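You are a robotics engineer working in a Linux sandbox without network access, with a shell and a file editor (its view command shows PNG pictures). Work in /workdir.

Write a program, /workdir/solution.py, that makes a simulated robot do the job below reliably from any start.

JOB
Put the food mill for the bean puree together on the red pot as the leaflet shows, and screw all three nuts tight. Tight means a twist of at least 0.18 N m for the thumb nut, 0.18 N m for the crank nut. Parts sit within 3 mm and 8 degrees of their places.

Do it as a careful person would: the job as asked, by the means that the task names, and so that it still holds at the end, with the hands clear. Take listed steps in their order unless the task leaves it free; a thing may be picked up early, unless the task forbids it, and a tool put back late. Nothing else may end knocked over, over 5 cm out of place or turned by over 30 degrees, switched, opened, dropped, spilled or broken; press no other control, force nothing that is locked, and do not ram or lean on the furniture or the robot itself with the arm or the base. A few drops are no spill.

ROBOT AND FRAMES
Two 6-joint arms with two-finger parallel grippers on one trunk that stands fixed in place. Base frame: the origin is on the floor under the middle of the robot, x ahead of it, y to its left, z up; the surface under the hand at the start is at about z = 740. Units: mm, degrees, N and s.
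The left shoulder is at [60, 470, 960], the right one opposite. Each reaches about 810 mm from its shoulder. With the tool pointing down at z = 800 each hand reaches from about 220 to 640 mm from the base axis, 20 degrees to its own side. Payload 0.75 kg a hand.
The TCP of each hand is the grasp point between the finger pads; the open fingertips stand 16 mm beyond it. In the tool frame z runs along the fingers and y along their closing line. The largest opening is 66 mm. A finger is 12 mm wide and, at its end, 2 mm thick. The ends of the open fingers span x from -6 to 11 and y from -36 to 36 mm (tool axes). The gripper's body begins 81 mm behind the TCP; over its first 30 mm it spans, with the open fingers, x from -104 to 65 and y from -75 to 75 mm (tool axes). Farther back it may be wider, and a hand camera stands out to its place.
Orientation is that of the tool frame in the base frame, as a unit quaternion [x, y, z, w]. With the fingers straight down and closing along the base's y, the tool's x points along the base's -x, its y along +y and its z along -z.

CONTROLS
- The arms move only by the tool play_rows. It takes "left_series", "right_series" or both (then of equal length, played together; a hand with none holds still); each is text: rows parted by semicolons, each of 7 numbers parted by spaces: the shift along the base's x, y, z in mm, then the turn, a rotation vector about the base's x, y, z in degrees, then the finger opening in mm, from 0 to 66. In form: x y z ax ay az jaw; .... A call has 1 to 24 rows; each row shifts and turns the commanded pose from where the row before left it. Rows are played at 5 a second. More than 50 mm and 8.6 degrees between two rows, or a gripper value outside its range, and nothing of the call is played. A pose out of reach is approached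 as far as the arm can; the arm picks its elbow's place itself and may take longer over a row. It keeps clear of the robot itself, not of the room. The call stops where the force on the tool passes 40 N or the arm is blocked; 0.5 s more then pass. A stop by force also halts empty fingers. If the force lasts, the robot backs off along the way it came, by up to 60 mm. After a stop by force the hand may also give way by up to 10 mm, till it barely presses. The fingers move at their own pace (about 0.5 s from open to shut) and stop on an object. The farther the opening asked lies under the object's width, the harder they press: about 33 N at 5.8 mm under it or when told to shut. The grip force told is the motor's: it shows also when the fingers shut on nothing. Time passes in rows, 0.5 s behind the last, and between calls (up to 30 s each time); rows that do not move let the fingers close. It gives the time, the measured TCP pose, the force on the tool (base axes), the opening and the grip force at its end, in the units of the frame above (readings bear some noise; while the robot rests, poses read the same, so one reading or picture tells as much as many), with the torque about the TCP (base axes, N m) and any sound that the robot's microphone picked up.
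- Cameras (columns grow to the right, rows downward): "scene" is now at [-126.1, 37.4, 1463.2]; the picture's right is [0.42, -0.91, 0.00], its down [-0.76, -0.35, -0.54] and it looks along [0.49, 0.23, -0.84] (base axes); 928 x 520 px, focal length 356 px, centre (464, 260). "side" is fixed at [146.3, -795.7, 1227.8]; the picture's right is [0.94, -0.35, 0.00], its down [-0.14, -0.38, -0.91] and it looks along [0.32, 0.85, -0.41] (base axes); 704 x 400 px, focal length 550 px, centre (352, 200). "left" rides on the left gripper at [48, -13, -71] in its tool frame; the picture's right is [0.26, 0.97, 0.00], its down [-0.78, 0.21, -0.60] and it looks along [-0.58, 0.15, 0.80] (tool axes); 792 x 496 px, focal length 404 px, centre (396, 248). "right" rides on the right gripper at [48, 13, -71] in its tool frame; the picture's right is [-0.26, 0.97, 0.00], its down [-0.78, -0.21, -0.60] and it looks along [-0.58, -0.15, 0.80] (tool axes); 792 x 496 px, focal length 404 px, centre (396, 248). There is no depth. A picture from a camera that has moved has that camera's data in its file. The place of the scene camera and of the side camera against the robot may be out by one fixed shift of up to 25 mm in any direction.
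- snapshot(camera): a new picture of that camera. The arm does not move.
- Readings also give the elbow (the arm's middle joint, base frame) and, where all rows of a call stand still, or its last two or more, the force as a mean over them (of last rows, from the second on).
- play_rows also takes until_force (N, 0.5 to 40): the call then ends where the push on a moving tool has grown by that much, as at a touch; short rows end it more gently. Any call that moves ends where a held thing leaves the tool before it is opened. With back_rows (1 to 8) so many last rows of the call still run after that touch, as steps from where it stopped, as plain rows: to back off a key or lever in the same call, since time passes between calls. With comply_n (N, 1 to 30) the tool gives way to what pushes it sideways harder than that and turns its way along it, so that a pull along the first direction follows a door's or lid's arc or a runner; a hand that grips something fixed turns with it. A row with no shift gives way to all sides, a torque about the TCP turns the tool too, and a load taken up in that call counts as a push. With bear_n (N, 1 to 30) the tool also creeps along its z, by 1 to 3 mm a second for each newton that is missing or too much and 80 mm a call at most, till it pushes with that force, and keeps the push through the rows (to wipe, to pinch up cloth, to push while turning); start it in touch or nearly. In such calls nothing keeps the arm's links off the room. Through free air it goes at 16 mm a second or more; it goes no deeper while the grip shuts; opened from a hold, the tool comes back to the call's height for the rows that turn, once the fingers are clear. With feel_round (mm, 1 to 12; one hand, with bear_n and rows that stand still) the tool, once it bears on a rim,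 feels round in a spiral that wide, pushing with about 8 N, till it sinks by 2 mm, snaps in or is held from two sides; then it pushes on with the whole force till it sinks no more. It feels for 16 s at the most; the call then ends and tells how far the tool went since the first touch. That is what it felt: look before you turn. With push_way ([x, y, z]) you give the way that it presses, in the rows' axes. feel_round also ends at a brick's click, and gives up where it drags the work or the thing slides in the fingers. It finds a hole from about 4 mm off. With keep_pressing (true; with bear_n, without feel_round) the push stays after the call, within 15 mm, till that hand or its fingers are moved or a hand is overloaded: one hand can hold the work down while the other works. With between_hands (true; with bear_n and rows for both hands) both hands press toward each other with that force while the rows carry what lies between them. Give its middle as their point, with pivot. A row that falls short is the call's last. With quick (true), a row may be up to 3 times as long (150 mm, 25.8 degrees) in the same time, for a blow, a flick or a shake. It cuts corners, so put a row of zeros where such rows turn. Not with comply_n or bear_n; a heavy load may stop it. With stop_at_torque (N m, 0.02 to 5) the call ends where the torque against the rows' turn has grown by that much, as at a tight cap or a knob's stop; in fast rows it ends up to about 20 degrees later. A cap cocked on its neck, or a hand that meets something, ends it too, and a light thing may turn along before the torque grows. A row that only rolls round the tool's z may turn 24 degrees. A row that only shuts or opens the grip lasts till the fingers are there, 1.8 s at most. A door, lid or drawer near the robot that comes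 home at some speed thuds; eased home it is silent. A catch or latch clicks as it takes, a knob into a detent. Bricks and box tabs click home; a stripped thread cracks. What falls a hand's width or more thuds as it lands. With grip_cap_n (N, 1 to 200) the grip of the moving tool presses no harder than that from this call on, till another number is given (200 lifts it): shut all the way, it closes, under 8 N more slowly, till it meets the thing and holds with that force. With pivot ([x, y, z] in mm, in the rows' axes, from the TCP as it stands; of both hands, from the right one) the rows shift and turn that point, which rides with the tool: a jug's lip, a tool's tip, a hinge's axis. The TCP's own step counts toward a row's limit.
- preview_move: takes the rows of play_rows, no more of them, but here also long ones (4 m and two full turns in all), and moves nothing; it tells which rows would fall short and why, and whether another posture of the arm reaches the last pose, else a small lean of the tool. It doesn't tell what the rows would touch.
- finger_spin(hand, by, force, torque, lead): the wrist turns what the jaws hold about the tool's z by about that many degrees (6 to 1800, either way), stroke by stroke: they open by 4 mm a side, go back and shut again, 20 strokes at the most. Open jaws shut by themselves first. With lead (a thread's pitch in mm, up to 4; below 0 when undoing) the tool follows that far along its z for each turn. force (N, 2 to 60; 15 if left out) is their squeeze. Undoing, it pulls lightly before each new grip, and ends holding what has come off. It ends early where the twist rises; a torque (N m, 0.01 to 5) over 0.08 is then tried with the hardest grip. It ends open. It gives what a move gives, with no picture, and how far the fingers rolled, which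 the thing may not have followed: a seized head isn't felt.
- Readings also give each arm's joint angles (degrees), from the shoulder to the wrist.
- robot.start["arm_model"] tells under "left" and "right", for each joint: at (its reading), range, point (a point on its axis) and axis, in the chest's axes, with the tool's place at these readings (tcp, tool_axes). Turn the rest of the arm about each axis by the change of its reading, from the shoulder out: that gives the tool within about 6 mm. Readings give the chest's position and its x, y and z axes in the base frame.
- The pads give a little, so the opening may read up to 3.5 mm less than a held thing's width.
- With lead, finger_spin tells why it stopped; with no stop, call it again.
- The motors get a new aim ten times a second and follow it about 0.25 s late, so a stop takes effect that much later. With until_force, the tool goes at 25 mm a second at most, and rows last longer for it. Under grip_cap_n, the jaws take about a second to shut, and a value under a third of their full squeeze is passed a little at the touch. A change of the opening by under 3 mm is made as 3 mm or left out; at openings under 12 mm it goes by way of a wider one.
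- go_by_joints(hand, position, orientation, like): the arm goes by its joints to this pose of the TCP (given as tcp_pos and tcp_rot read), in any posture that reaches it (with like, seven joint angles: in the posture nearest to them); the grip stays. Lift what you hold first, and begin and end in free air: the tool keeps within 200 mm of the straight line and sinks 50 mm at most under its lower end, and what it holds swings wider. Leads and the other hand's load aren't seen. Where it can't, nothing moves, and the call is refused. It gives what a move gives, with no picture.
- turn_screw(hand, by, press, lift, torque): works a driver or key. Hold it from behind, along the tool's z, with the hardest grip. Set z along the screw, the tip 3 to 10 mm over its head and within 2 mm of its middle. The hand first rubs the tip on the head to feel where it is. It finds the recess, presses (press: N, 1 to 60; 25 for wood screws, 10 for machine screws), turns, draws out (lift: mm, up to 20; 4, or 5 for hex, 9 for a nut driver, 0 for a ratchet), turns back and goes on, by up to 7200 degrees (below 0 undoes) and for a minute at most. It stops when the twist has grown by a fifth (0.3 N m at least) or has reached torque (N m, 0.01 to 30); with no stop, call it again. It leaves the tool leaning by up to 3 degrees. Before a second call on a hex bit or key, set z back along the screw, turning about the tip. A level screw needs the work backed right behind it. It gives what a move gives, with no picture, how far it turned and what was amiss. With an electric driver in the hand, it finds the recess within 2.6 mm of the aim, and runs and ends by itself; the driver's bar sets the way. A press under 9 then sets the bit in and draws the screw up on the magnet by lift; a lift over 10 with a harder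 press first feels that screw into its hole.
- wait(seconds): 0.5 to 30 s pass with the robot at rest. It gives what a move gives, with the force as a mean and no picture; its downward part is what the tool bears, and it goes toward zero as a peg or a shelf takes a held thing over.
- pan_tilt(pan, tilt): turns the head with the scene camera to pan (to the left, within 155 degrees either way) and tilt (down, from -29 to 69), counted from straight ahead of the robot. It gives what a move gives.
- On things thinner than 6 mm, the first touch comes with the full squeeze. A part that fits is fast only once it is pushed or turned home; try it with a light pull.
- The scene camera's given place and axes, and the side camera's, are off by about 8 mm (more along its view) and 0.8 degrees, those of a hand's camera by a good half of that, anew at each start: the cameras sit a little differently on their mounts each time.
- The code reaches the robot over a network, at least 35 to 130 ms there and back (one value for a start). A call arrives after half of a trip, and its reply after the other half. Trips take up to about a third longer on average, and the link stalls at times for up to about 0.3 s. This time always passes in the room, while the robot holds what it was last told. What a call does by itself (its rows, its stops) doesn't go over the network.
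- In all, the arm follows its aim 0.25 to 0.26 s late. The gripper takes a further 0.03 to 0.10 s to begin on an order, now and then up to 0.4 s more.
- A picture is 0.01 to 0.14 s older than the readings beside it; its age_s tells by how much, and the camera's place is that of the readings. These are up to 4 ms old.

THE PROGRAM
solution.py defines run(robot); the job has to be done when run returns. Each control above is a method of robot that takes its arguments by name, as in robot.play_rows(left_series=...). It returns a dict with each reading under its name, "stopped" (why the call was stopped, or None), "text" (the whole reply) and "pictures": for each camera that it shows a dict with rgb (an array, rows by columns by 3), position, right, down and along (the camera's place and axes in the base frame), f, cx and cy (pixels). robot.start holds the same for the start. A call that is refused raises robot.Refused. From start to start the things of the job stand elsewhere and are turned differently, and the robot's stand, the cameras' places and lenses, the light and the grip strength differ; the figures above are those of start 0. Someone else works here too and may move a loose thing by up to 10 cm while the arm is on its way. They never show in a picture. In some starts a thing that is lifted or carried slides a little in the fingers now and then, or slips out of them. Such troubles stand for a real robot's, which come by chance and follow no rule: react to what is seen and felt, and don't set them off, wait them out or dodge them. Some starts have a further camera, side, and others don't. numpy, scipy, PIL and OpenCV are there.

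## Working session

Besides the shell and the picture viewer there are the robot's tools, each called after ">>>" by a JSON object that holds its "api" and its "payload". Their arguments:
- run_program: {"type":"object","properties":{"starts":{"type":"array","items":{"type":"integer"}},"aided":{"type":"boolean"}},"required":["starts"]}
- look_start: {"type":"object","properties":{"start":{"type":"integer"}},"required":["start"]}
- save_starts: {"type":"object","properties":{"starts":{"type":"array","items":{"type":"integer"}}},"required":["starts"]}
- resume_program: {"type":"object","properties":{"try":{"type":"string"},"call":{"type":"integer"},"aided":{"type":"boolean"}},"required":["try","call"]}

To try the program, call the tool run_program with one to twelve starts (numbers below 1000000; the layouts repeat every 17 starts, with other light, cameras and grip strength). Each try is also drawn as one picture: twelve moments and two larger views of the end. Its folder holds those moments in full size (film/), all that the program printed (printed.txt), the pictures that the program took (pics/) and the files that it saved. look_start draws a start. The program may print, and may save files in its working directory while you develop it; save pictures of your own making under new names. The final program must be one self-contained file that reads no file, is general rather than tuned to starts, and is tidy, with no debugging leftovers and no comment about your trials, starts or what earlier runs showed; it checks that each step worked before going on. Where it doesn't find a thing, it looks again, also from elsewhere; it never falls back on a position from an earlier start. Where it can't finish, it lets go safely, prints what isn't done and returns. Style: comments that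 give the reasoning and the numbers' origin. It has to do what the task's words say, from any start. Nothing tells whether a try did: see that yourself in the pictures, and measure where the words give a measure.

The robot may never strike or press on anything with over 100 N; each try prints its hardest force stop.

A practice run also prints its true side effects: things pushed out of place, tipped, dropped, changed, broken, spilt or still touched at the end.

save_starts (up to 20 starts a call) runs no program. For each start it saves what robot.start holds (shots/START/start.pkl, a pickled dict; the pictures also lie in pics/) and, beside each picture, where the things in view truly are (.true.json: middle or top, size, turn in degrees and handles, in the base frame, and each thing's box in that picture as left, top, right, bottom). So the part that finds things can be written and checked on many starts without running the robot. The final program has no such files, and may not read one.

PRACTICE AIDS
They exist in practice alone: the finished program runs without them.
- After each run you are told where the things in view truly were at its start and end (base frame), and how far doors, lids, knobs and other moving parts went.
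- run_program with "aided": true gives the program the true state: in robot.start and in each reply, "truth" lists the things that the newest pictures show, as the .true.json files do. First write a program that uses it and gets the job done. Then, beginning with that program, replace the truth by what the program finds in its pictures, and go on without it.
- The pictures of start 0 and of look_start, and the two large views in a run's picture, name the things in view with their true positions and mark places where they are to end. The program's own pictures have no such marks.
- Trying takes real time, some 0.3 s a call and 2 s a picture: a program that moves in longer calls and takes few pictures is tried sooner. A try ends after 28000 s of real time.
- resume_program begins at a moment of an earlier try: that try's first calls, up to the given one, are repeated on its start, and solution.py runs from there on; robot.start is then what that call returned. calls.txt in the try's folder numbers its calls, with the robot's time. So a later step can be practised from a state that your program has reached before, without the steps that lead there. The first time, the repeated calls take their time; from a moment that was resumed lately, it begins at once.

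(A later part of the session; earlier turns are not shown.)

```bash
cd /workdir && cat src/i_hands.py
```

```text
# ----------------------------------------------------------------------------------------
# Keeping track of the things with the cameras.
# ----------------------------------------------------------------------------------------

# How well a pose is known before a picture is taken: mm along x, y, z, then degrees.
JUST_FOUND = (30, 30, .2, .1, .1, 7)
JUST_SET_DOWN = (2.5, 2.5, .2, .1, .1, 4)
NUDGED = (9, 9, 2, .5, .5, 8)
SEATED = (1.5, 1.5, .4, .5, .5, 2)              # the mill's parts have 1 to 3 mm of play
ASKEW = (4, 4, 5, 5, 5, 8)
PUSHED = (3, 3, .3, .5, .5, 4)
SHOVED = (18, 18, .3, .5, .5, 10)
JUST_GRIPPED = (1.2, .3, .8, .7, 2, 1)
SLID_IN_GRIP = (5, 1, 5, 4, 9, 5)
NEAR_FIT = np.diag([1, 1, 1, .1, .1, 2.])       # the covariance for fitting once more

GOOD_FIT = 0.42         # share of an outline on edges: 0.5 to 0.9 if true, 0.2 by chance
SURE_FIT = 0.75         # an outline that is two pixels off stays under this
GOOD_FIND = 0.12        # that share times the Finder's score, which is 0.3 or more if true
EXPECTED = 0.35         # stands in for the Finder's score where a thing is thought to be

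COVERS = {PADDLE: SIEVE, BAR: BUSH}             # in the mill, the first hides the second

# Convex hulls round a finger, its root and its slide, in the tool's frame with y from the pad.
FINGER_HULLS = (
    [(7.8, 0, 16.2), (-1.8, 0, 16.2), (7.8, 2.5, 16.2), (-24, 6, -45), (-24, 29, -45),
     (20.5, 29, -45), (20.5, 4, -45)],
    [(18, 3, -28), (18, 24, -26), (31, 4, -46), (31, 32, -46), (-24, 6, -45), (-24, 32, -45)],
    [(x, y, z) for x, z in ((-24, -46), (15, -52), (15, -62)) for y in (0, 38)])


class Watch:
    def __init__(self, robot):
        self.robot, self.world = robot, World(robot.start)
        self.left, self.right = (Arm(robot, self.world, hand) for hand in ('left', 'right'))
        self.left.other, self.right.other = self.right, self.left
        self.standing = []                      # the Things on the table and in the mill
        self.mill = []                          # of these, the pot and what is seated on it
        self.held = {'left': None, 'right': None}
        self.fingers = {hand: self.world.assume(Thing(None, hand), np.eye(4), [.1] * 6)
                        for hand in self.held}
        self.refuted = []                       # where a close look didn't bear out a find
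        self.suspects = set()                   # the parts that a mishap may have tipped over
        self.head_view = self.table_top = None

    def room(self, *without, reserved=(), spare=0.):
        things = [thing for thing in self.standing if thing not in without]
        return Room(self.world, things, reserved, spare)

    def loose(self, part):
        return [thing for thing in self.standing
                if thing.part.proper is part and thing not in self.mill]

    def in_mill(self, part):
        return [thing for thing in self.mill if thing.part is part]

    def forms(self, part):
        """The ways in which the part may be lying."""
        return [part.proper] + [form for form in FALLEN
                                if form.proper is part.proper and form.proper in self.suspects]

    def missing(self):
        known = [thing.part.proper for thing in [*self.standing, *self.held.values()] if thing]
        return [part for part in MARKS
                for _ in range((2 if part is THUMB_NUT else 1) - known.count(part))]

    def on_table(self, rings):
        """Whether they stand on it, with 15 mm to spare for what the head camera may be out."""
        return all(cv2.pointPolygonTest(self.table_top, (x, y), True) > min(radius, 70) + 15
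                   for x, y, _, radius, _ in rings)

    def stand(self, part, T, sigma, rise=0.):
        self.standing.append(self.world.assume(Thing(part, rise=rise), righted(T), sigma))
        return self.standing[-1]

    def measure_fingers(self, arm, view):
        """They tell where the camera sits. Their long edges also fit some mm off, where only the
        tips miss, so the first fit is begun from all over the range of the camera's mount."""
        fingers, shape = self.fingers[arm.hand], finger_shape(arm.width)
        seen, covariance = self.world.expect(view, fingers)
        shifts = [(0, 0, 0)] if fingers.fits else [
            (x, y, z) for x in (-4, 4) for y in (-4, 4) for z in range(-10, 11, 5)]
        fit = max((fit_twice(view, shape, seen @ pose(shift), covariance) for shift in shifts),
                  key=lambda fit: fit.support)
        note('fingers', arm.hand, fit.support)
        if fit.support > GOOD_FIT:
            self.world.learn(fingers, fit)

    def look(self, arm):
        """A hand camera's picture, with the fingers marked as covering it."""
        view = arm.look()
        for thing in list(self.world.things):
            if thing not in (*self.standing, *self.held.values(), *self.fingers.values()):
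                self.world.forget(thing)
        if arm.width > 60 and len(self.fingers[arm.hand].fits) < 6:
            self.measure_fingers(arm, view)
        for hull in FINGER_HULLS:
            for side in (1, -1):
                points = (np.array(hull) + (0, arm.width / 2, 0)) * (1, side, 1)
                view.block(carried(inv(self.world.mount(arm.hand)), points), 3)
        return view

    def covering(self, view, thing):
        """The other things that may hide some of this one, as the camera sees them."""
        if thing.hand:
            return []
        others = [other for other in self.standing
                  if other.part is not thing.part and norm(other.place - thing.place) < 300]
        others += [self.held[view.camera]] if self.held.get(view.camera) else []
        return [(other.shape, self.world.seen_from(view, other)) for other in others]

    def fit(self, view, thing):
        return Fit(view, thing.shape, *self.world.expect(view, thing), self.covering(view, thing))

    def measure(self, view, thing, least_shown=0.12, fit=None):
        """Learn from the picture and tell True if it shows the thing about where it is thought
        to be. Tell False if it shows that the thing isn't there, None if it leaves that open."""
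        fit = fit or self.fit(view, thing)
        trace(self, view, thing, fit, fit.support > GOOD_FIT and fit.shown > least_shown)
        if fit.support > GOOD_FIT and fit.shown > least_shown:
            self.world.learn(thing, fit)
            return True
        return False if fit.support < .28 and fit.shown > .3 else None

    def confirm(self, view, thing, sigma):
        """Measure the thing, and allow that it has moved by `sigma` if that fits clearly better."""
        fit = self.fit(view, thing)
        if fit.support < SURE_FIT:
            moved = self.world.suppose(Thing(thing.part, thing.hand, thing.rise), thing.T, sigma)
            other = fit_twice(view, thing.shape, *self.world.expect(view, moved),
                              self.covering(view, thing))
            if other.support > max(fit.support, GOOD_FIT) + .06 and other.shown > .7 * fit.shown:
                note('  moved', thing.part.name, fit.support, other.support, change_between(fit.T, other.T))
                self.world.assume(thing, thing.T, sigma)
                fit = other
        return self.measure(view, thing, fit=fit)

    def measure_others(self, view, without):
        """Whatever else is in plain view helps to calibrate the arm."""
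        for thing in self.standing:
            T = self.world.seen_from(view, thing)
            if (thing is not without and thing not in self.mill[2:] and thing.part is not LEAFLET
                    and 80 < T[2, 3] and norm(T[:3, 3]) < 420
                    and view.is_open(view.project(T[:3, 3]))):
                self.measure(view, thing, least_shown=0.6)

    def find_again(self, view, thing, sigma):
        """Measure the pot or the bowl after a touch. Only their handles tell the yaw, and a fit
        to all edges at once may miss these. A held part's edges could be taken for them."""
        answer = self.confirm(view, self.world.assume(thing, righted(thing.T), sigma), SHOVED)
        if not answer or self.held['left']:
            return answer
        seen = self.world.seen_from(view, thing)
        turn = inv(seen) @ best_yaw(view, thing.shape, seen, self.covering(view, thing), 18)
        if abs(yaw_of(turn)) > 2.5:
            note('  yaw was missed by', yaw_of(turn))
            return self.measure(view, self.world.assume(thing, righted(thing.T @ turn), SEATED))
        return True

    def measure_mill(self, view, sigma=None):
        """Measure the mill's parts. After a touch, `sigma` says how far the bowl may have gone.
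        The rest rides on it, and the pot keeps to its middle."""
        base, covered = self.mill[:2][-1], [COVERS.get(thing.part) for thing in self.mill]
        before = base.T
        answers = [self.find_again(view, base, sigma) if sigma else self.measure(view, base)]
        moved = base.T @ inv(before)
        for thing in self.mill:
            if thing is base:
                continue
            if sigma and thing.part is POT:
                T = upright(base.place, yaw_of(thing.T))
                self.world.assume(thing, T, SEATED[:5] + sigma[5:])
            elif sigma:
                self.world.assume(thing, righted(moved @ thing.T), SEATED)
            if thing.part not in covered:       # of the pot, little but its handles may show
                answers.append(self.measure(view, thing, 0.08 if thing.part is POT else 0.12))
        note('seen', answers)
        if answers[0] is False and True not in answers:
            raise Trouble('the %s is not where it was' % base.part.name)

    def finder(self, view, without=None):
        finder = Finder(self.world, view)
        for thing in self.standing + (self.refuted if view is self.head_view else []):
            if thing is not without:
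                finder.explain(thing.part, thing.T)
        return finder

    def fit_anew(self, view, part, T):
        """Fit the part to the picture near T, wherever the robot's calibration would put it."""
        guess = self.world.suppose(Thing(part, rise=0.), righted(T), JUST_FOUND)
        (seen, covariance), others = self.world.expect(view, guess), self.covering(view, guess)
        covariance[:2] = covariance[:, :2] = 0
        covariance[[0, 1], [0, 1]] = 5. ** 2    # the step of the Finder's grid
        fit = fit_twice(view, part.shape, seen, covariance, others)
        if part in (POT, PADDLE) and fit.support > GOOD_FIT - .1:
            T = best_yaw(view, part.shape, fit.T, others, part.period / 2)
            fit = Fit(view, part.shape, T, NEAR_FIT, others)
        return fit

    def which_way_up(self, view, part, fit):
        """A nut's outline is much the same however it lies. Tell the form that has the most points
        on edges beyond what a poor fit would have, and its fit."""
        place = (self.world.eye(view) @ fit.T)[:3, 3]
        fits = [(part, fit)] + [(form, self.fit_anew(view, form, upright(place, yaw)))
                                for form in self.forms(part)
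                                for yaw in range(0, form.period or 1, 20)]
        return max(fits, key=lambda entry: entry[1].count * (entry[1].support - GOOD_FIT))

    def locate(self, view, finder, part, area, former=None):
        """Search the area for the part and tell its Thing, or None. That is the `former` one
        if it hasn't moved; otherwise the former is struck off."""
        self.standing = [thing for thing in self.standing if thing is not former]
        candidates = [(form, *found) for form in self.forms(part) for found in finder.search(
            form, area, None if part is LEAFLET else self.table_top)]
        if former:
            candidates.insert(0, (part, EXPECTED, self.world.eye(view) @ self.fit(view, former).T))
        fit, most = None, GOOD_FIND
        for form, score, T in candidates:
            if score > most:
                other = self.fit_anew(view, form, T)
                worth = score * other.support * min(1.5 * other.shown, 1)
                if other.support > GOOD_FIT + .06 and worth > most:
                    part, fit, most = form, other, worth
        if fit is None:
            return None
        if view.joints is not None and len(self.forms(part)) > 1:      # the head is too far away
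            part, fit = self.which_way_up(view, part, fit)
        thing = None
        if former and former.part is part:
            seen, covariance = self.world.expect(view, former)
            off = yaw_of(inv(seen) @ fit.T)
            same = fit.T @ upright((0, 0, 0), wrap(off, part.period or 1e-3) - off)
            change = change_between(seen, same)
            if change @ np.linalg.solve(covariance + np.eye(6), change) < 30:
                thing = former
                fit = Fit(view, part.shape, same, NEAR_FIT, self.covering(view, former))
                self.standing.append(former)
        thing = thing or self.stand(part, self.world.eye(view) @ fit.T, JUST_FOUND)
        trace(self, view, thing, fit, True)
        self.world.learn(thing, fit)
        if thing is not former: note('found', part.name, part.period, 'worth', most, thing.place, yaw_of(thing.T), former and former.place)
        return thing

    def find_missing(self, view):
        if not self.missing():
            return
        finder = self.finder(view)
        for part in self.missing():
            thing = self.locate(view, finder, part, LEAFLET_AREA if part is LEAFLET else WORK_AREA)
            if thing:
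                finder.explain(thing.part, thing.T)

    def watch_table(self):
        """Check with the head camera that the loose things are still where they were, and search
        for those that aren't. What isn't found elsewhere is left for a close look to settle."""
        view = View('scene', self.robot.snapshot(camera='scene')['pictures']['scene'])
        self.head_view, self.table_top = view, Finder(self.world, view).table_top()
        for thing in list(self.standing):
            if thing.rise == 0 and thing not in self.mill and thing.part is not LEAFLET:
                fit = self.fit(view, thing)
                if fit.shown > .6 and fit.support < GOOD_FIT:
                    note('doubt', thing.part.name, fit.support, thing.place)
                    finder = self.finder(view, thing)
                    if not self.locate(view, finder, thing.part, WORK_AREA, thing):
                        self.standing.append(thing)
                elif fit.support > GOOD_FIT and not thing.fits:
                    self.world.learn(thing, fit)
        self.find_missing(view)


# ----------------------------------------------------------------------------------------
# Going about the table, picking things up and setting them down.
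# ----------------------------------------------------------------------------------------

class Workbench(Watch):
    def __init__(self, robot):
        super().__init__(robot)
        self.taken_from = None                  # the pose that the held part had
        self.unfound = []                       # the parts that the last sweep missed

    def lowest(self, arm, T):
        """Height of the lowest point of the hand and of what it holds, with the tool at T."""
        points, held = hand_points(round(arm.jaw)), self.held[arm.hand]
        if held:
            rings = held.part.bodies
            points = np.vstack([points] + [carried(held.T, rings[:, :3] * (1, 1, 0) + np.outer(
                rings[:, 3], heading(a))) for a in range(0, 360, 90)])
        return carried(T, points)[:, 2].min()

    def overhead(self, arm, T):
        """T, raised till hand and load pass over every part; the paddle is the tallest."""
        top = max([self.world.table + PADDLE.height] + [
            thing.place[2] + thing.part.height for thing in self.standing if thing.rise != 0])
        return within_reach(arm.chain, shifted(T, UP * max(top + 22 - self.lowest(arm, T), 0)))

    def rise(self, arm, rest=0):
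        """Straight up, out of whatever stands round the hand."""
        start, end = arm.tool, self.overhead(arm, arm.tool)
        height = end[2, 3] - start[2, 3]
        if height > 8:
            steps = np.unique(np.minimum(np.cumsum([3, 7, 14] + [24] * 12), height))
            arm.follow([self.world.joints_for(arm.hand, within_reach(
                arm.chain, shifted(start, UP * step))) for step in steps], rest)

    def travel(self, arm, T, speed=40.):
        """Up, over and down to T."""
        if norm((T - arm.tool)[:2, 3]) > 25 or norm(change_between(arm.tool, T)[3:]) > 20:
            self.rise(arm)
            over = self.overhead(arm, T)
            if over[2, 3] < T[2, 3] + 5:
                return arm.swing(T, speed)
            arm.swing(over, speed, rest=1)
        arm.glide(T, speed=20.)

    def park(self, arm):
        """Out of the other arm's way and out of the head camera's view of the table."""
        angle = 35 if arm is self.left else -10                # the table ends farther to the left
        place = arm.chain.shoulder + 250 * heading(angle) + 30 * UP
        if norm(arm.tool[:3, 3] - place) > 30:
            self.travel(arm, upright(place, angle) @ DOWN)

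    def viewpoint(self, arm, tool, place, distance):
        """The tool, turned as in `tool`, where its camera sees `place` clear of the fingers."""
        slant = np.interp(distance, (240, 330), (25, 32)) * RAD    # large things need the middle
        direction = np.array([-np.sin(slant), 0, np.cos(slant)])
        spot = self.world.mount(arm.hand)[:3, 3] * (1, 0, 1) + distance * direction
        return self.overhead(arm, shifted(tool, place - carried(tool, spot)))

    def view_mill(self):
        """Measure the mill after a touch, and tell the picture. The camera looks along the bar:
        across it, the open fingers would hide the bowl's handles."""
        arm, base = self.left, self.mill[:2][-1]
        outward = bearing(base.place - arm.chain.shoulder)
        tool = upright((0, 0, 0), outward + wrap(yaw_of(base.T) - outward, 180)) @ DOWN
        middle = self.mill[0].place + UP * max(SEAT.get(self.mill[-1].part, 0), 60)
        self.travel(arm, self.viewpoint(arm, tool, middle, 260))
        view = self.look(arm)
        self.measure_mill(view, PUSHED)
        return view

    def survey(self):
        """With both arms out of the way, the head camera sees the whole table."""
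        self.park(self.left)
        self.park(self.right)
        if self.head_view is None:
            self.robot.pan_tilt(pan=14, tilt=52)                # at the middle of the work area
        self.watch_table()

    def sweep(self):
        """Search with the hands' cameras, which see what is hidden from the head."""
        for arm in (self.left, self.right):
            inward = -np.sign(arm.chain.shoulder[1])
            for radius, angle in ((230, 55), (230, 25), (230, -5), (400, 0), (400, 28), (400, 55)):
                if self.missing():
                    place = arm.chain.shoulder + radius * heading(inward * angle) + 80 * UP
                    self.travel(arm, upright(place, inward * angle) @ pose(turn=(0, 15, 0)) @ DOWN)
                    self.find_missing(self.look(arm))
            self.park(arm)
        self.unfound = self.missing()

    def require(self, part):
        """Look over the table, and tell the loose Thing of this kind that is handiest. The other
        parts have to be found too, lest something is put down on one of them."""
        self.survey()
        if not self.loose(part) or self.missing() != self.unfound:
            self.sweep()
        if not self.loose(part):
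            raise Trouble('the %s is not found standing on the table' % part.name)
        return min(self.loose(part), key=lambda thing: (
            thing.rise == 0, norm(thing.place - self.left.chain.shoulder)))

    def inspect(self, arm, thing, tool):
        """Look at the thing from above with the tool turned as in `tool`. Tell its Thing, which
        is a new one if it has been moved, or None if it isn't near."""
        part = thing.part
        middle = carried(thing.T, np.r_[part.bodies[:, :2].mean(0), part.height / 2])
        self.park(self.right if arm is self.left else self.left)
        distance = 330 if part in (POT, BOWL, BAR) else 240
        self.travel(arm, self.viewpoint(arm, tool, middle, distance))
        view = self.look(arm)
        if thing.rise is None:                  # it lies in the mill, but not as it should
            if self.confirm(view, thing, ASKEW):
                return thing
            return self.standing.remove(thing)
        # Someone may have moved it by up to 100 mm.
        area = thing.place[:2] + np.array([[-125], [125]])
        found = self.locate(view, self.finder(view, thing), part, area, thing)
        if found is None:
            note('refuted', part.name, thing.place)
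            return self.refuted.append(thing)
        found.inspected = True
        self.measure_others(view, found)
        self.table_top = Finder(self.world, self.head_view).table_top()    # better calibrated now
        return found

    def look_closer(self, thing):
        """Inspect the thing with the nearer hand, from the side if it is near that arm's stand."""
        arm = min(self.left, self.right, key=lambda arm: norm(thing.place - arm.chain.shoulder))
        away = (thing.place - arm.chain.shoulder)[:2]
        yaw = bearing(away) + (np.copysign(90, away[1]) if norm(away) < 400 else 0)
        self.inspect(arm, thing, upright((0, 0, 0), yaw) @ DOWN)

    def reach_round(self, arm, thing, grasp):
        """Bring the open fingers down to the grasp, looking twice on the way. Tells whether the
        thing is there."""
        def above(height):
            return within_reach(arm.chain, shifted(thing.T @ grasp.G, UP * height))

        self.travel(arm, above(45))
        if not self.confirm(self.look(arm), thing, NUDGED):
            return False
        arm.jaw = grasp.grip.opening
        arm.glide(above(18), PAD, speed=10.)
        arm.settle(above(18), PAD, within=1.6, tries=3)
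        arm.glide(above(5), PAD)
        if self.measure(self.look(arm), thing) is False:
            return False
        arm.glide(above(0), PAD, speed=2.5, touching=True)
        # If the hand stays high, it may be touching the table: then don't press on.
        arm.settle(above(max(arm.error(above(0), PAD)[2], 0)), PAD, within=1.2, tries=2)
        return True

    def close_in(self, arm, thing, grasp):
        """Shut the fingers on the thing. Tells the tool's offset from the grasp, or None, with
        the hand open and raised, if the thing isn't there."""
        if self.reach_round(arm, thing, grasp):
            offset = change_between(thing.T @ grasp.G, arm.tool)[:3] * (1, 0, 1)
            arm.grip(0)
            note('gripped', thing.part.name, arm.width, offset)
            if grasp.grip.agrees(arm.width):
                return offset
        self.withdraw(arm, grasp.grip.opening)
        self.world.assume(thing, thing.T, NUDGED)
        return None

    def withdraw(self, arm, opening):
        """Open no wider than there is room for, and go up."""
        arm.grip(opening)
        self.rise(arm)
        arm.jaw = arm.OPEN

    def pick(self, arm, thing, grasp):
        """Take the thing up. Tells False, with the hand empty, if it isn't where it was."""
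        offset = self.close_in(arm, thing, grasp)
        if offset is None:
            return False
        if thing.rise == 0:
            self.taken_from = thing.T
        self.standing.remove(thing)
        self.held[arm.hand] = self.world.assume(Thing(thing.part, arm.hand),
                                                shifted(grasp.held, -offset), JUST_GRIPPED)
        self.rise(arm, rest=2)
        self.check_grip(arm, self.look(arm))
        return True

    def holds(self, arm):
        held = self.held[arm.hand]
        return held is not None and any(grip.agrees(arm.width) for grip in held.part.grips)

    def check_grip(self, arm, view):
        """Measure how the part lies in the fingers now."""
        held = self.held[arm.hand]
        note('  in hand was', inv(held.T)[:3, 3], rotvec(inv(held.T @ DOWN)[:3, :3]))
        self.world.assume(held, held.T, JUST_GRIPPED)
        if not (self.holds(arm) and self.confirm(view, held, SLID_IN_GRIP)):
            raise Trouble('the %s is not seen in the fingers' % held.part.name)
        return held

    def let_go(self, arm, sigma, rise=0.):
        held, self.held[arm.hand] = self.held[arm.hand], None
        thing = self.stand(held.part, arm.tool @ held.T, sigma, rise)
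        self.withdraw(arm, arm.width + 18)
        return thing

    def set_down(self, arm, there, by_sight=True):
        """Put the held part on the table, pressing a little so that it surely stands."""
        held = self.held[arm.hand]
        self.travel(arm, shifted(there, UP * 20) @ inv(held.T), speed=30.)
        if by_sight:
            self.check_grip(arm, self.look(arm))
        arm.glide(shifted(there, UP * 6) @ inv(held.T), held.place)
        arm.glide(shifted(there, UP * -3.5) @ inv(held.T), held.place, speed=2., touching=True)
        note('set down', (arm.tool @ held.T - there)[2, 3])
        self.let_go(arm, JUST_SET_DOWN if by_sight else NUDGED)
```

```bash
cd /workdir && cat src/h_plan.py src/m_nuts.py; cat dev/mock.py; ls dev
```

```text
# ----------------------------------------------------------------------------------------
# Choosing grasps and places: what is in reach, and what keeps the hand clear.
# ----------------------------------------------------------------------------------------

DOWN = pose(turn=(0, 180, 0))
FORK = np.array([3., 0, 2])     # where the knob lies between the fingers, in the tool's frame
REACH = 588.            # shoulder to wrist; the arm is straight at 606, and soft just before


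def level(T):
    """The tool pose T, set straight down."""
    return righted(T @ DOWN) @ DOWN


def within_reach(chain, T):
    """The tool pose T, drawn in toward the shoulder as far as it has to be."""
    wrist = T[:3, 3] - chain.hand * T[:3, 2] - chain.shoulder
    farthest = np.sqrt(max((REACH + 6) ** 2 - wrist[2] ** 2, 0))
    return shifted(T, -heading(bearing(wrist)) * max(norm(wrist[:2]) - farthest, 0))


@functools.lru_cache(maxsize=None)
def hand_points(opening):
    """Points on the outside of the gripper, in the tool's frame."""
    points = []
    for depth in np.arange(0, 97, 6.):          # the fingers widen from the tips to their slides
        back, front = max(-1.8 - .36 * depth, -25), 7.8 + .21 * depth if depth < 45 else 32
        points += [(x, side * (opening / 2 + y), FINGERTIP - depth)
                   for x in np.linspace(back, front, 2 + int(depth / 18)) for side in (1, -1)
                   for y in (0, min(2.5 + .43 * depth, 31))]
    points += [(x, y, -81) for x in np.linspace(-104, 65, 13) for y in np.linspace(-75, 75, 11)]
    points += [(x, y, -58) for x in (40, 53, 66) for y in (-28, -14, 0, 14, 28)]       # camera
    points += [(x, y, z) for x, z in ((-108, -108), (-122, -133)) for y in (-28, 0, 28)]   # bracket
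    points += [(*(60 * heading(a))[:2], z) for a in range(0, 360, 45) for z in (-140, -210)]
    return np.array(points)


def bodies_at(part, T):
    """The part's rings (x, y, inner radius, outer radius, top) in the base frame."""
    rings = part.bodies.copy()
    tops = carried(T, rings[:, [0, 1, 4]])
    rings[:, :2], rings[:, 4] = tops[:, :2], tops[:, 2]
    return rings


def gap_between(these, those):
    """The least distance between two sets of rings in plan view."""
    apart = np.hypot(these[:, :1] - those[:, 0], these[:, 1:2] - those[:, 1])
    return float((apart - these[:, 3:4] - those[:, 3]).min())


class Room:
    """What a hand must keep clear of. Hands come from above, so everything counts as solid
    from its top down."""

    def __init__(self, world, things, reserved=(), spare=0.):
        """`reserved` are further rings that have to stay free. Plans for later keep `spare` mm
        in hand, since things will then be measured a little differently."""
        self.world, self.spare = world, spare
        stands = [(*chain.shoulder[:2], 0, 75, 1000) for chain in world.chains.values()]
        self.rings = np.vstack([stands, *reserved] + [bodies_at(t.part, t.T) for t in things])

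    def gaps(self, T, opening):
        """The hand's distance from each ring and from the platform. The robot itself keeps off
        that as if the fingers were wide open."""
        points, rings = carried(T, hand_points(round(opening))), self.rings
        rings = rings[np.linalg.norm(rings[:, :2] - T[:2, 3], axis=1) < rings[:, 3] + 260]
        radius = np.hypot(points[:, :1] - rings[:, 0], points[:, 1:2] - rings[:, 1])
        aside = np.maximum(np.maximum(rings[:, 2] - radius, radius - rings[:, 3]), 0)
        above = np.maximum(points[:, 2:] - rings[:, 4], 0)
        widest = carried(T, hand_points(round(Arm.OPEN)))
        platform = np.hypot(*np.maximum(widest[:, ::2] - PLATFORM, 0).T).min()
        return np.r_[np.hypot(aside, above).min(0), platform]

    def gap_round(self, part, T):
        """How far the part, standing at T, is from the others in plan view."""
        own = bodies_at(part, T)
        return min(gap_between(own, self.rings), (own[:, 0] - own[:, 3]).min() - PLATFORM[0])

    def cost(self, hand, T, opening, least_gap=5.):
        """How awkward the tool pose is; infinite if it is out of reach or too tight."""
        chain = self.world.chains[hand]
        if chain.stretch(T) >= REACH - 2 * self.spare:
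            return np.inf
        q = self.world.joints_for(hand, T)
        play = np.minimum(q - chain.limits[:, 0], chain.limits[:, 1] - q)
        if q[4] < 14 or abs(q[3]) > 140 or np.any(play < (8, 1.5, 8, 8, 8, 8)):
            return np.inf
        gaps = self.gaps(T, opening)
        if gaps.min() < least_gap + self.spare:
            return np.inf
        return (float(np.sum(np.maximum(24 - gaps, 0) ** 2)) / 20 + (abs(q[3]) + abs(q[5])) / 40
                + max(25 - q[4], 0) / 2 + max(chain.stretch(T) - 540, 0) ** 2 / 250)

    def cost_of_grasp(self, hand, part, T, grasp):
        """The same for a grasp of the part at T. Far out, the hand has to draw in as it rises,
        so the part needs room on that side till it is over the mill's studs."""
        cost = grasp.cost + self.cost(hand, T @ grasp.G, grasp.grip.opening)
        if cost < np.inf:
            raised = shifted(T @ grasp.G, UP * (BOWL_SEAT + BOWL.height))
            drawn = (within_reach(self.world.chains[hand], raised) - raised)[:3, 3]
            if drawn.any() and self.gap_round(part, shifted(T, drawn)) < 6:
                return np.inf
        return cost


class Grasp:
    """A tool pose `G` in a part's frame: turned by `yaw`, tilted about the closing line so as
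    to reach farther, and leaning across it so as to keep clear of something."""

    def __init__(self, grip, yaw, tilt=0., lean=0.):
        self.grip, self.yaw, self.tilt, self.lean = grip, yaw, tilt, lean
        R = upright((0, 0, 0), yaw) @ pose(turn=(0, -tilt, 0)) @ pose(turn=(lean, 0, 0)) @ DOWN
        corners = [(x, y * (grip.opening / 2 + 2.5), FINGERTIP)
                   for x in (-1.8, 7.8) for y in (1, -1)]
        lowest = carried(R, corners)[:, 2].min()
        self.G = shifted(R, grip.place - np.r_[carried(R, grip.pad)[:2], lowest])
        self.cost = abs(tilt) / 3 + abs(lean)

    @property
    def held(self):
        """The part's pose in the tool's frame: the flat pads square it up when they close."""
        return inv(Grasp(self.grip, self.yaw, self.tilt).G)


@functools.lru_cache(maxsize=None)
def grasps(part, for_fitting):
    """Parts are fitted with the tool upright; they are only carried over with a tilt. A fallen
    part is first turned up, so the hand slants toward the end that is to come up."""
    if for_fitting and part in FALLEN:
        slanted = [Grasp(grip, yaw, side * part.SLANT)
                   for grip in part.grips for yaw in grip.yaws for side in (1, -1)]
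        return [grasp for grasp in slanted if part.period < 360 or grasp.G[0, 2] < 0]
    found = []
    for grip in part.grips:
        if grip.for_fitting or not for_fitting:
            tilts = (0,) if for_fitting else (0, 10, 20, 28, 35, 40, 44, 48, -10, -20, -28)
            leans = (0, 8, -8) if part in (BAR, CRANK) and grip.for_fitting else (0,)
            found += [Grasp(grip, yaw, tilt, lean)
                      for tilt in tilts for yaw in grip.yaws for lean in leans]
    # Tilted by over 20 degrees toward a fallen crank's arm, a finger would meet that.
    return [grasp for grasp in found if part not in FALLEN_CRANKS or grasp.G[0, 2] < .35]


def turns(part):
    """The turns about its axis after which the part is the same as before."""
    return range(0, 360, part.period or 15)


def best_turn(room, part, seat, held, opening, rolls=(-180, 180)):
    """The cost and the pose of the part for the handiest way to lay it on its seat, with the
    wrist's roll within the given range."""
    chain, choices = room.world.chains['left'], []
    for turn in turns(part):
        T = seat @ upright((0, 0, 0), turn)
        handy = rolls[0] < chain.sense * chain.joints(T @ inv(held))[5] < rolls[1]
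        choices.append((room.cost('left', T @ inv(held), opening, 0) if handy else np.inf, T))
    return min(choices, key=lambda choice: choice[0])


def crank_side(world, T):
    """Of the two ways along the bar of a mill at T, the one toward the right shoulder."""
    toward = bearing(world.chains['right'].shoulder - T[:3, 3])
    return toward + wrap(yaw_of(T) - toward, 180)


def mill_at(world, T):
    """The rings of the whole mill on a pot at T."""
    T = upright(T[:3, 3], crank_side(world, T))
    parts = [(BOWL, 0), (PADDLE, 0), (CRANK, 0), (THUMB_NUT, STUD), (THUMB_NUT, -STUD)]
    return np.vstack([bodies_at(POT, T)] + [bodies_at(part, T @ pose((x, 0, SEAT[part])))
                                            for part, x in parts])


def fork_round_knob(room, crank):
    """The cost and the pose for the right hand to reach in from the side, its camera on top
    and its fingers either side of the crank's knob. The left hand needs the room above."""
    knob, choices = carried(crank, (KNOB, 0, 37)), []
    for aside in range(-45, 46, 5):
        for pitch in (15, 20):
            R = (upright((0, 0, 0), yaw_of(crank) + 180 + aside) @ pose(turn=(0, 90 + pitch, 0))
                 @ upright((0, 0, 0), 180))
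            T = shifted(R, knob - carried(R, FORK))
            choices.append((room.cost('right', T, 30, 2) + abs(aside) / 6 + pitch / 5, T))
    return min(choices, key=lambda choice: choice[0])


def fitting_grasp(room, part, T, seat):
    """The left hand's best grasp of the part at T for laying it on its seat, or None."""
    best, least = None, np.inf
    for grasp in grasps(part, True):
        cost = room.cost_of_grasp('left', part, T, grasp)
        if cost < least and part.period and seat is not None and part not in FALLEN:
            cost += best_turn(room, part, seat, grasp.held, grasp.grip.opening)[0]
        if cost < least:
            best, least = grasp, cost
    return best


def carrying_grasps(room, hand, part, T):
    """The hand's possible grasps of the part at T: the best for each grip and tilt."""
    best = {}
    for grasp in grasps(part, False):
        key = (id(grasp.grip), grasp.tilt)
        cost = room.cost_of_grasp(hand, part, T, grasp)
        if cost < best.get(key, (np.inf,))[0]:
            best[key] = (cost, grasp)
    return sorted(best.values(), key=lambda choice: choice[0])


UPRIGHT, TILTED, RIGHT_HAND = 0, 1, 2           # a part's ways to be taken, the handiest first


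def can_take(room, way, part, T, seat=None):
    if way == UPRIGHT:
        return fitting_grasp(room, part, T, seat) is not None
    return any(room.cost_of_grasp('left' if way == TILTED else 'right', part, T, grasp) < np.inf
               for grasp in grasps(part, False))


def plan_carry(room, hand, part, T, spots, suits):
    """A grasp at T and a pose on one of the (ranked) spots that `suits`, or None."""
    choices, best, least = carrying_grasps(room, hand, part, T), None, np.inf
    shoulder = room.world.chains[hand].shoulder
    for spot_cost, spot in spots:
        # The part turns with the arm's waist, and the wrist can add to that.
        swing = bearing(spot - shoulder) - bearing(T[:3, 3] - shoulder)
        for grasp_cost, grasp in choices:
            for turn in (0, 25, -25, 50, -50, 90, -90):
                if spot_cost + grasp_cost >= least:
                    break
                there = upright(spot, yaw_of(T) + swing + turn)
                there = there @ pose(-grasp.grip.place * (1, 1, 0))
                if room.gap_round(part, there) < 10:
                    continue
                cost = spot_cost + grasp_cost + room.cost_of_grasp(hand, part, there, grasp)
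                if cost < least and suits(there):
                    best, least = (grasp, there), cost
                    break
    return best


# ----------------------------------------------------------------------------------------
# Screwing the nuts on.
# ----------------------------------------------------------------------------------------

STROKE = (-166., 166.)          # the wrist rolls 175 degrees either way
LET_GO = 50.                    # an opening that clears the nut, and the knob beside it
THREAD = 6 * 360.               # a nut goes down by 6 mm, at a pitch of 1 mm
FOLLOW = 2.5                    # mm that the hand aims low, so as not to hold the nut back
TIPS = np.array([0, 0, FINGERTIP])
# The job asks for 0.18 N m. A reading scatters by 0.04, so the mean of two has to be 4.5 sigma
# above that. Once a nut bears, a degree adds 0.018 N m on a stud and 0.003 N m on the crank.
TIGHT, STEP = 0.31, {THUMB_NUT: 3.5, CRANK_NUT: 5.5}


class Screwing(Assembly):
    def __init__(self, robot):
        super().__init__(robot)
        self.tight = []                         # the nuts that are done
        self.turned, self.drags = 0., []        # of the nut at hand: its turn, the wrist's friction
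        self.fork = None                        # the right hand's pose while it holds the crank

    def height_of(self, nut):
        """How far the nut still is above what it is to clamp."""
        return nut.place[2] - self.world.table - SEAT[nut.part]

    def centre_on(self, nut, above, within):
        """Set the wrist's axis on the nut, and the pads so far above its upper 12.5 mm."""
        arm, T = self.left, level(self.left.tool)
        tips = self.world.table + SEAT[nut.part] + nut.part.height - 12.5 + above
        tips += np.clip(self.height_of(nut), 0, ON_THREAD[nut.part])
        T = shifted(T, np.r_[nut.place[:2], tips] - carried(T, TIPS))
        for _ in range(4):
            error = arm.error(T, TIPS)
            if norm(error[:2]) > within or abs(error[2]) > 2.5:
                arm.glide(T, TIPS, rest=2)

    def regrip(self, nut, roll):
        """Open, roll back, set the wrist's axis on the nut and shut. The hand may have drawn the
        mill along, so the nut is looked for where the fingers had it."""
        arm = self.left
        had = np.r_[carried(arm.tool, TIPS)[:2], nut.place[2]]
        self.world.assume(nut, upright(had), (3, 3, 1.5, .3, .3, 1))
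        arm.relax()
        arm.grip(LET_GO)
        self.centre_on(nut, 1.5, within=4.)
        if arm.way[:5].any():
            arm.relax()
        self.steady_crank()
        arm.roll(roll)
        self.drags.append(abs(arm.twist))
        if not self.confirm(self.look(arm), nut, NUDGED):
            raise Trouble('the %s is not seen on its thread' % nut.part.name)
        self.centre_on(nut, 0., within=1.6)
        arm.grip(0)
        note('regrip: nut up', self.height_of(nut), nut.place[:2], 'w', arm.width, 'drag', self.drags[-1])
        if not nut.part.grips[0].agrees(arm.width):
            raise Trouble('the %s is not between the fingers' % nut.part.name)
        arm.relax(FOLLOW)

    def tighten(self, nut, rolls):
        """Turn on in small steps and tell whether the nut got tight, or False if it doesn't bear
        yet. Fingers that slip walk off the nut, so they grip anew after ten steps; and the
        longer they slip, the less margin is asked for."""
< truncated lines 308-357 >
...art, arm.tool @ held.T, SEATED, None))
        arm.relax(FOLLOW)
        self.turned, self.drags = 0., []
        return self.mill[-1]

    def screw_thumb_nut(self):
        self.screw(self.hold_nut(THUMB_NUT, STROKE), STROKE)
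        self.view_mill()

    # --- the crank nut: the shaft would turn with it, so the right hand holds the crank ---

    def hold_crank(self, G):
        """Slide the right hand's fingers round the knob, to the pose G in the crank's frame. They
        leave it 2 mm either side, so that they can't tilt the crank or pull at the mill."""
        arm, crank, T = self.right, Thing(CRANK), self.in_mill(CRANK)[0].T
        arm.jaw = LET_GO
        self.travel(arm, T @ G @ pose((0, 0, -110)), speed=30.)
        for distance in (45, 0):
            # This posture is new to the arm's model, so the knob is measured from here.
            self.fork, view = T @ G, self.look(arm)
            if not self.confirm(view, self.world.assume(crank, T, (5, 5, 5, .5, .5, 2)), NUDGED):
                raise Trouble('the crank is not seen by the right hand')
            note('knob', change_between(T, crank.T))
            T, self.fork = crank.T, crank.T @ G
            arm.glide(self.fork @ pose((0, 0, -distance)), FORK)
            arm.settle(self.fork @ pose((0, 0, -distance)), FORK, within=1.5, tries=2)
        arm.grip(30)

    def steady_crank(self):
        """The right wrist yields to the crank's push and sags with time: bring it back. The knob
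        is tall, so the height matters less."""
        for _ in range(0 if self.fork is None else 3):
            if norm(self.right.error(self.fork, FORK)[:3] * (1, 1, .6)) > 4:
                note('fork off by', self.right.error(self.fork, FORK))
                self.right.glide(self.fork, FORK, speed=3.)

    def release_crank(self):
        arm = self.right
        arm.grip(LET_GO)
        arm.glide(arm.tool @ pose((0, 0, -90)), speed=10.)
        self.fork = None
        self.park(arm)
        arm.jaw = arm.OPEN

    def screw_crank_nut(self):
        self.square_crank(0., within=8.)
        crank = self.in_mill(CRANK)[0]
        cost, fork = fork_round_knob(self.room(crank, *self.in_mill(CRANK_NUT)), crank.T)
        note('fork', cost, fork[:3, 3], fork[:3, 2])
        if cost == np.inf:
            raise Trouble('the right hand does not reach the crank')
        # The long side of the left gripper's body has to keep 65 degrees off the right hand.
        away = wrap(bearing(crank.place - self.left.chain.shoulder) - bearing(-fork[:3, 2]))
        rolls = max((STROKE[0], away - 65), (away + 65, STROKE[1]), key=np.diff)
        note('rolls', away, rolls)
        G = inv(crank.T) @ fork
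        nut = self.hold_nut(CRANK_NUT, rolls)
        self.hold_crank(G)
        self.screw(nut, rolls)
        self.release_crank()
"""Kinematic dry run: python dev/mock.py LAYOUT[:seed] ... ; fake fits, real planning."""
exec(open('/workdir/dev/sim.py').read())
for _f in sorted(glob.glob('/workdir/src/z_*.py')): exec(compile(open(_f).read(),_f,'exec'))
import time,traceback
VERB=os.environ.get('V'); PSLIP=float(os.environ.get('SLIP',0)); PMOVE=float(os.environ.get('MOVE',0))
def note(*a):
    if VERB or a[0] in('plan','site','fork','TROUBLE','blocker'): LOG.append(' '.join(str(np.round(x,1) if isinstance(x,(float,np.floating,np.ndarray)) else x) for x in a))
def trace(*a): pass
def checkpoint(*a): pass
Arm.SAG=Arm.SAG*0; Arm.BAND=Arm.BAND*0; Arm.BAND_PER_LOAD=Arm.BAND_PER_LOAD*0
RealFinder=Finder; real_slopes=View.find_slopes
def quat(T):
    r=rotvec(T[:3,:3])*RAD; a=norm(r); return list(np.r_[r/max(a,1e-9)*np.sin(a/2),np.cos(a/2)])
def segdist(a,b,c,d):
    t=np.linspace(0,1,12)[:,None]; P=a+t*(b-a); Q=c+t*(d-c); return np.linalg.norm(P[:,None]-Q,axis=2).min()
def TH(p,T):
    t=Thing(p); t.T=T; return t
class Mock:
    class Refused(Exception): pass
    def __init__(s,n,seed=None):
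        s.start=pickle.load(open('/workdir/shots/%d/start.pkl'%n,'rb')); View.find_slopes=real_slopes
        s.w=World(s.start); s.hull=RealFinder(s.w,View('scene',s.start['pictures']['scene'])).table_top()
        f=glob.glob('/workdir/runs/018_start%d/survey.pkl'%n)
        if f:
            p=dict(pickle.load(open(f[0],'rb'))[1][0][1]); p['rgb']=cv2.imdecode(p['rgb'],1); s.hull=RealFinder(s.w,View('scene',p)).table_top()
        View.find_slopes=lambda v:None
        s.parts=[[p,T] for p,T in layout_things(n)]
        L=leaflet(n); pot=[T for p,T in s.parts if p is POT][0]
        s.parts.append([LEAFLET,upright((*L['centre'][:2],740),L['yaw']) if L['centre'][0]<1500 else upright((pot[0,3]+300,pot[1,3],740),-90)])
        s.rng=np.random.default_rng(seed); s.ev=np.random.default_rng(n+100*(seed or 0))
        if seed is not None: s.shuffle()
        s.first=[(p,T.copy()) for p,T in s.parts]
        s.T={h:from_quaternion(s.start[h+'_tcp_pos'],s.start[h+'_tcp_rot']) for h in('left','right')}
        s.C=dict(s.T); s.width={'left':66.,'right':66.}; s.held={'left':None,'right':None}; s.calls=s.rows=s.pics=0; s.warned={}; s.turn={}; s.twist=0
    def shuffle(s):
        for e in s.parts:
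            if e[0] is LEAFLET: continue
            for _ in range(200):
                big=e[0] in(POT,BOWL)
                T=upright(e[1][:3,3]+np.r_[s.rng.uniform(-1,1,2)*(35 if big else 80),0],yaw_of(e[1])+s.rng.uniform(-1,1)*(20 if big or e[0] is BAR else 180))
                room=Room(s.w,[TH(p,t) for p,t in s.parts if t is not e[1]])
                B=bodies_at(e[0],T)
                if room.gap_round(e[0],T)>22 and all(cv2.pointPolygonTest(s.hull,tuple(b[:2]),True)>min(b[3],60) for b in B) and min(norm((T[:3,3]-c.shoulder)[:2]) for c in s.w.chains.values())<680: e[1]=T; break
    def warn(s,key,text,val):
        if key not in s.warned: s.warned[key]=[val,len(LOG),text]; LOG.append('')
        w=s.warned[key]
        if val<=w[0]: w[0]=val; LOG[w[1]]='   !! %s %.1f (call %d)'%(text,val,s.calls)
    def reply(s,stopped=None):
        s.calls+=1; o={'stopped':stopped,'t':0,'pictures':{}}
        for h,T in s.T.items(): o.update({h+'_tcp_pos':list(T[:3,3]),h+'_tcp_rot':quat(T),h+'_gripper_width':s.width[h],h+'_ft_torque':list(-T[:3,2]*s.twist),h+'_wrist_force':[0,0,0]})
        return o
    def check(s,h):
        T=s.T[h]; held=s.held[h]; c=s.w.chains[h]; q=c.joints(T)
        if c.stretch(T)>598: s.warn((h,'reach',s.pics),h+' stretch',-c.stretch(T))
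        if np.any(q<c.limits[:,0]+2) or np.any(q>c.limits[:,1]-2): s.warn((h,'lim',s.pics),h+' limit %s'%q.round(),0)
        for e in s.parts:
            if held and e is held[0] or norm((e[1]-T)[:2,3])>420: continue
            R=Room(s.w,[TH(e[0],e[1])]); R.rings=R.rings[2:]
            near=norm((e[1]-T)[:2,3])<(130 if e[0] in(BOWL,POT) else 75 if e[0] is CRANK else 14)
            g=R.gaps(T,s.width[h])[:-1]
            if len(g) and g.min()<(-1 if near else 3): s.warn((h,e[0].name,s.pics),'%s hand near %s'%(h,e[0].name),g.min())
            if held and held[0][0] is not POT and norm((held[0][1]-s.pot()[1])[:2,3])>5 and not(held[0][0] is THUMB_NUT and 105<norm((held[0][1]-s.pot()[1])[:2,3])<121) or held and held[0][0] is POT:
                B=bodies_at(*held[0]); rr=R.rings[R.rings[:,4]>held[0][1][2,3]-3]
                if len(rr):
                    d=(np.hypot(B[:,:1]-rr[:,0],B[:,1:2]-rr[:,1])-B[:,3:4]-rr[:,3]).min()
                    if d<3: s.warn((h,'load',e[0].name,s.pics),'%s load near %s'%(held[0][0].name,e[0].name),d)
        g=Room(s.w,[]).gaps(T,s.width[h]).min()
        if g<4: s.warn((h,'stand',s.pics),h+' hand near stand',g)
        o='left' if h=='right' else 'right'
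        if norm((s.T[o]-T)[:3,3])<330:
            d=np.linalg.norm(carried(T,hand_points(round(s.width[h])))[:,None]-carried(s.T[o],hand_points(round(s.width[o]))),axis=2).min()
            if d<14: s.warn(('hands',),'hands close',d)
    def floor(s,e):
        d=norm((e[1]-s.pot()[1])[:2,3])
        if e[0] is POT or abs(d-STUD*(e[0] is THUMB_NUT))>8: return 740.
        return 740+SEAT[e[0]]+max(ON_THREAD.get(e[0],0)*(1-s.turn.get(id(e),0)/2160),0)
    def pot(s): return [e for e in s.parts if e[0] is POT][0]
    def play_rows(s,left_series=None,right_series=None,**opt):
        h='left' if left_series else 'right'; rows=[[float(x) for x in r.split()] for r in (left_series or right_series).split(';')]
        assert len(rows)<=24
        for r in rows:
            r=np.array(r); T=s.C[h]; roll=norm(np.cross(r[3:6],T[:3,2]))<.5 and norm(r[:3])<.1; s.rows+=1
            assert norm(r[:3])<=50 and norm(r[3:6])<=(24 if roll else 8.6) and 0<=r[6]<=66,r
            N=pose(turn=r[3:6])@T; N[:3,3]=T[:3,3]+r[:3]; s.C[h]=N; held=s.held[h]
            if held: N=shifted(N,UP*max(s.floor(held[0])-(N@held[1])[2,3],0))
            s.T[h]=N
            if held and held[0][0] is not POT and not roll and s.ev.random()<PSLIP and (N@held[1])[2,3]>s.floor(held[0])+8:
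                e=held[0]; e[1]=upright((*e[1][:2,3],s.floor(e)),yaw_of(e[1])); LOG.append('EVENT slip %s at %s'%(e[0].name,e[1][:3,3].round()))
                if s.floor(e)==740:
                    for _ in range(99):
                        if Room(s.w,[TH(p,t) for p,t in s.parts if t is not e[1]]).gap_round(e[0],e[1])>3: break
                        e[1]=shifted(e[1],np.r_[s.ev.normal(0,15,2),0])
                s.held[h]=None; s.width[h]=0.3; s.C[h]=N; return s.reply('x'*20+'the held thing left')
            if not held and not roll and norm(r[:3])>25 and s.ev.random()<PMOVE:
                e=s.parts[s.ev.integers(len(s.parts)-1)]
                if e[1][2,3]<741 and not(e[0] is POT and any(T[2,3]>745 for p,T in s.parts)):
                    for _ in range(50):
                        T=shifted(e[1],heading(s.ev.uniform(0,360))*s.ev.uniform(30,100)); B=bodies_at(e[0],T)
                        if Room(s.w,[TH(p,t) for p,t in s.parts if t is not e[1]]).gap_round(e[0],T)>15 and all(cv2.pointPolygonTest(s.hull,tuple(b[:2]),True)>min(b[3],60) for b in B):
                            LOG.append('EVENT move %s by %s'%(e[0].name,(T-e[1])[:2,3].round())); e[1]=T; break
            if held and r[6]>s.width[h]+1:
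                e=held[0]
                e[1]=upright((*e[1][:2,3],s.floor(e)),yaw_of(e[1])); s.held[h]=held=None
            if not held:
                s.width[h]=r[6]
                if r[6]==0:
                    tip=carried(N,PAD); best=[]
                    for e in s.parts:
                        p=carried(inv(e[1]),tip)
                        if e[0] is POT: best.append((abs(norm(p[:2])-92)+abs(p[2]-68),e,6))
                        if e[0] is BOWL: best.append((abs(norm(p[:2])-94.8)+abs(p[2]-73),e,2.3))
                        if e[0] is BAR: best.append((abs(p[1])+max(abs(p[0])-100,0)+abs(p[2]-8),e,26))
                        best+=[(norm(p-g.place-7*UP),e,g.width) for g in e[0].grips]
                    d,e,w=min(best,key=lambda b:b[0])
                    if d<12: s.held[h]=held=(e,inv(N)@e[1]); s.width[h]=w-1
            s.twist=.07 if roll and norm(r[3:6])>.1 else 0
            if held:
                e=held[0]; was=e[1]; e[1]=N@held[1]
                if e[0] is BOWL and s.width[h]<3:
                    D=righted(e[1])@inv(righted(was)); D[2,3]=0
                    for r_ in s.parts:
                        if r_ is not e and r_[0] is POT: r_[1]=upright((D@r_[1])[:3,3],yaw_of(r_[1]))
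                        elif r_ is not e and r_[1][2,3]>750: r_[1]=D@r_[1]
                if roll and e[0] in ON_THREAD:
                    s.turn[id(e)]=s.turn.get(id(e),0)+r[3:6]@T[:3,2]; s.twist+=max(s.turn[id(e)]-2160,0)*.02
                    if s.twist>.07+opt.get('stop_at_torque',9): s.C[h]=N; return s.reply('x'*20+'the torque grew')
            if not held and r[6]==66:
                for e in s.parts:
                    p=carried(inv(e[1]),carried(N,PAD))
                    if e[0] is BAR and e[1][2,3]<741 and p[2]<14 and abs(p[0])<50 and abs(p[1])<21: e[1]=e[1]@pose((0,p[1]-21*np.sign(p[1]),0))
            if norm(r[:6])>0: s.check(h)
        return s.reply()
    def preview_move(s,**k): return s.reply()
    def pan_tilt(s,pan,tilt): return s.reply()
    def snapshot(s,camera):
        o=s.reply(); s.pics+=1; p=dict(s.start['pictures'][camera])
        E=s.T[camera]@s.w.mounts[camera] if camera!='scene' else pose((-126,22,1463))@upright((0,0,0),14)@pose(turn=(0,52,0))@np.array([[0,0,1,0],[-1,0,0,0],[0,-1,0,0],[0,0,0,1.]])
        p.update(position=E[:3,3],right=E[:3,0],down=E[:3,1],along=E[:3,2]); o['pictures'][camera]=p; return o
class Fit:
    def __init__(s,view,shape,guess,cov,others=()):
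        s.camera,s.joints,s.given=view.camera,view.joints,view.given; s.T,s.support,s.shown=guess,0.,0.
        c=[]
        for p,T in M.parts:
            if p.shape is shape or p is BOWL and shape is BRIDGED_BOWL:
                T=inv(view.given)@T; off=yaw_of(inv(guess)@T); T=T@upright((0,0,0),wrap(off,p.period or 1e-3)-off); d=change_between(guess,T)
                c.append((d@np.linalg.solve(cov+np.eye(6)*.5,d),T))
        if not c: return
        d,T=min(c,key=lambda e:e[0]); o=Outline(view,shape,T if d<40 else guess,others); s.shown=len(o)/max(o.possible,1)
        if d>40 or len(o)<12: return
        s.T,s.support=T,.7; s.root=np.linalg.cholesky(min(1,40/len(o))/.36*.7*o.gain.T@o.gain+1e-7*np.eye(6)).T; s.wish=np.zeros(6)
class Finder:
    def __init__(s,world,view): s.view=view; s.known=[]
    def table_top(s): return M.hull
    def explain(s,part,T): s.known.append((part,T))
    def search(s,part,area,allowed=None):
        return [(.5,T.copy()) for p,T in M.parts if p is part and T[2,3]<745 and np.all(T[:2,3]>area[0]) and np.all(T[:2,3]<area[1]) and not any(q is p and norm((U-T)[:3,3])<15 for q,U in s.known) and len(Outline(s.view,p.shape,inv(s.view.given)@T))>12]
best_yaw=lambda view,shape,T,others,within:T
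if os.environ.get('T'): exec(open(os.environ['T']).read())
for a in sys.argv[1:]:
    n,*seed=map(int,a.split(':')); LOG=[]; M=Mock(n,*seed); t0=time.process_time()
    try: (globals().get('main') or run)(M)
    except Exception: LOG.append(traceback.format_exc(limit=-3))
    print('=== %s calls %d rows %d pics %d cpu %.0f'%(a,M.calls,M.rows,M.pics,time.process_time()-t0)); print('\n'.join(l for l in LOG[:70] if os.environ.get('Q') is None or not l.startswith('plan')),flush=True)
    im=plot(n,[e for e in M.first if e[0] is not LEAFLET],[e for e in M.parts if e[0] is not LEAFLET]); cv2.polylines(im,[np.array([px(p[0]) for p in M.hull])],True,(0,100,200),1); cv2.imwrite('/tmp/mock_%s.png'%a.replace(':','_'),im)
base0.py
dims.json
dims.py
fit0.py
fitdims.py
fs.py
hooks.py
kin0.py
layouts.py
lib.py
lm.py
mock.py
mont.py
runpics.py
servo.py
sievecal.py
sim.py
surv.py
t1.py
t2.py
t3.py
t4.py
t_creep.py
t_dead.py
t_drop.py
t_end.py
t_find.py
t_find2.py
t_fing.py
t_first.py
t_first2.py
t_forms.py
t_forms2.py
t_held.py
t_hold.py
t_loc.py
t_mill.py
t_mount.py
t_off.py
t_prev.py
t_res.py
t_servo.py
t_surv.py
t_survey.py
t_sweep.py
t_tip.py
t_twist.py
tr.sh
```

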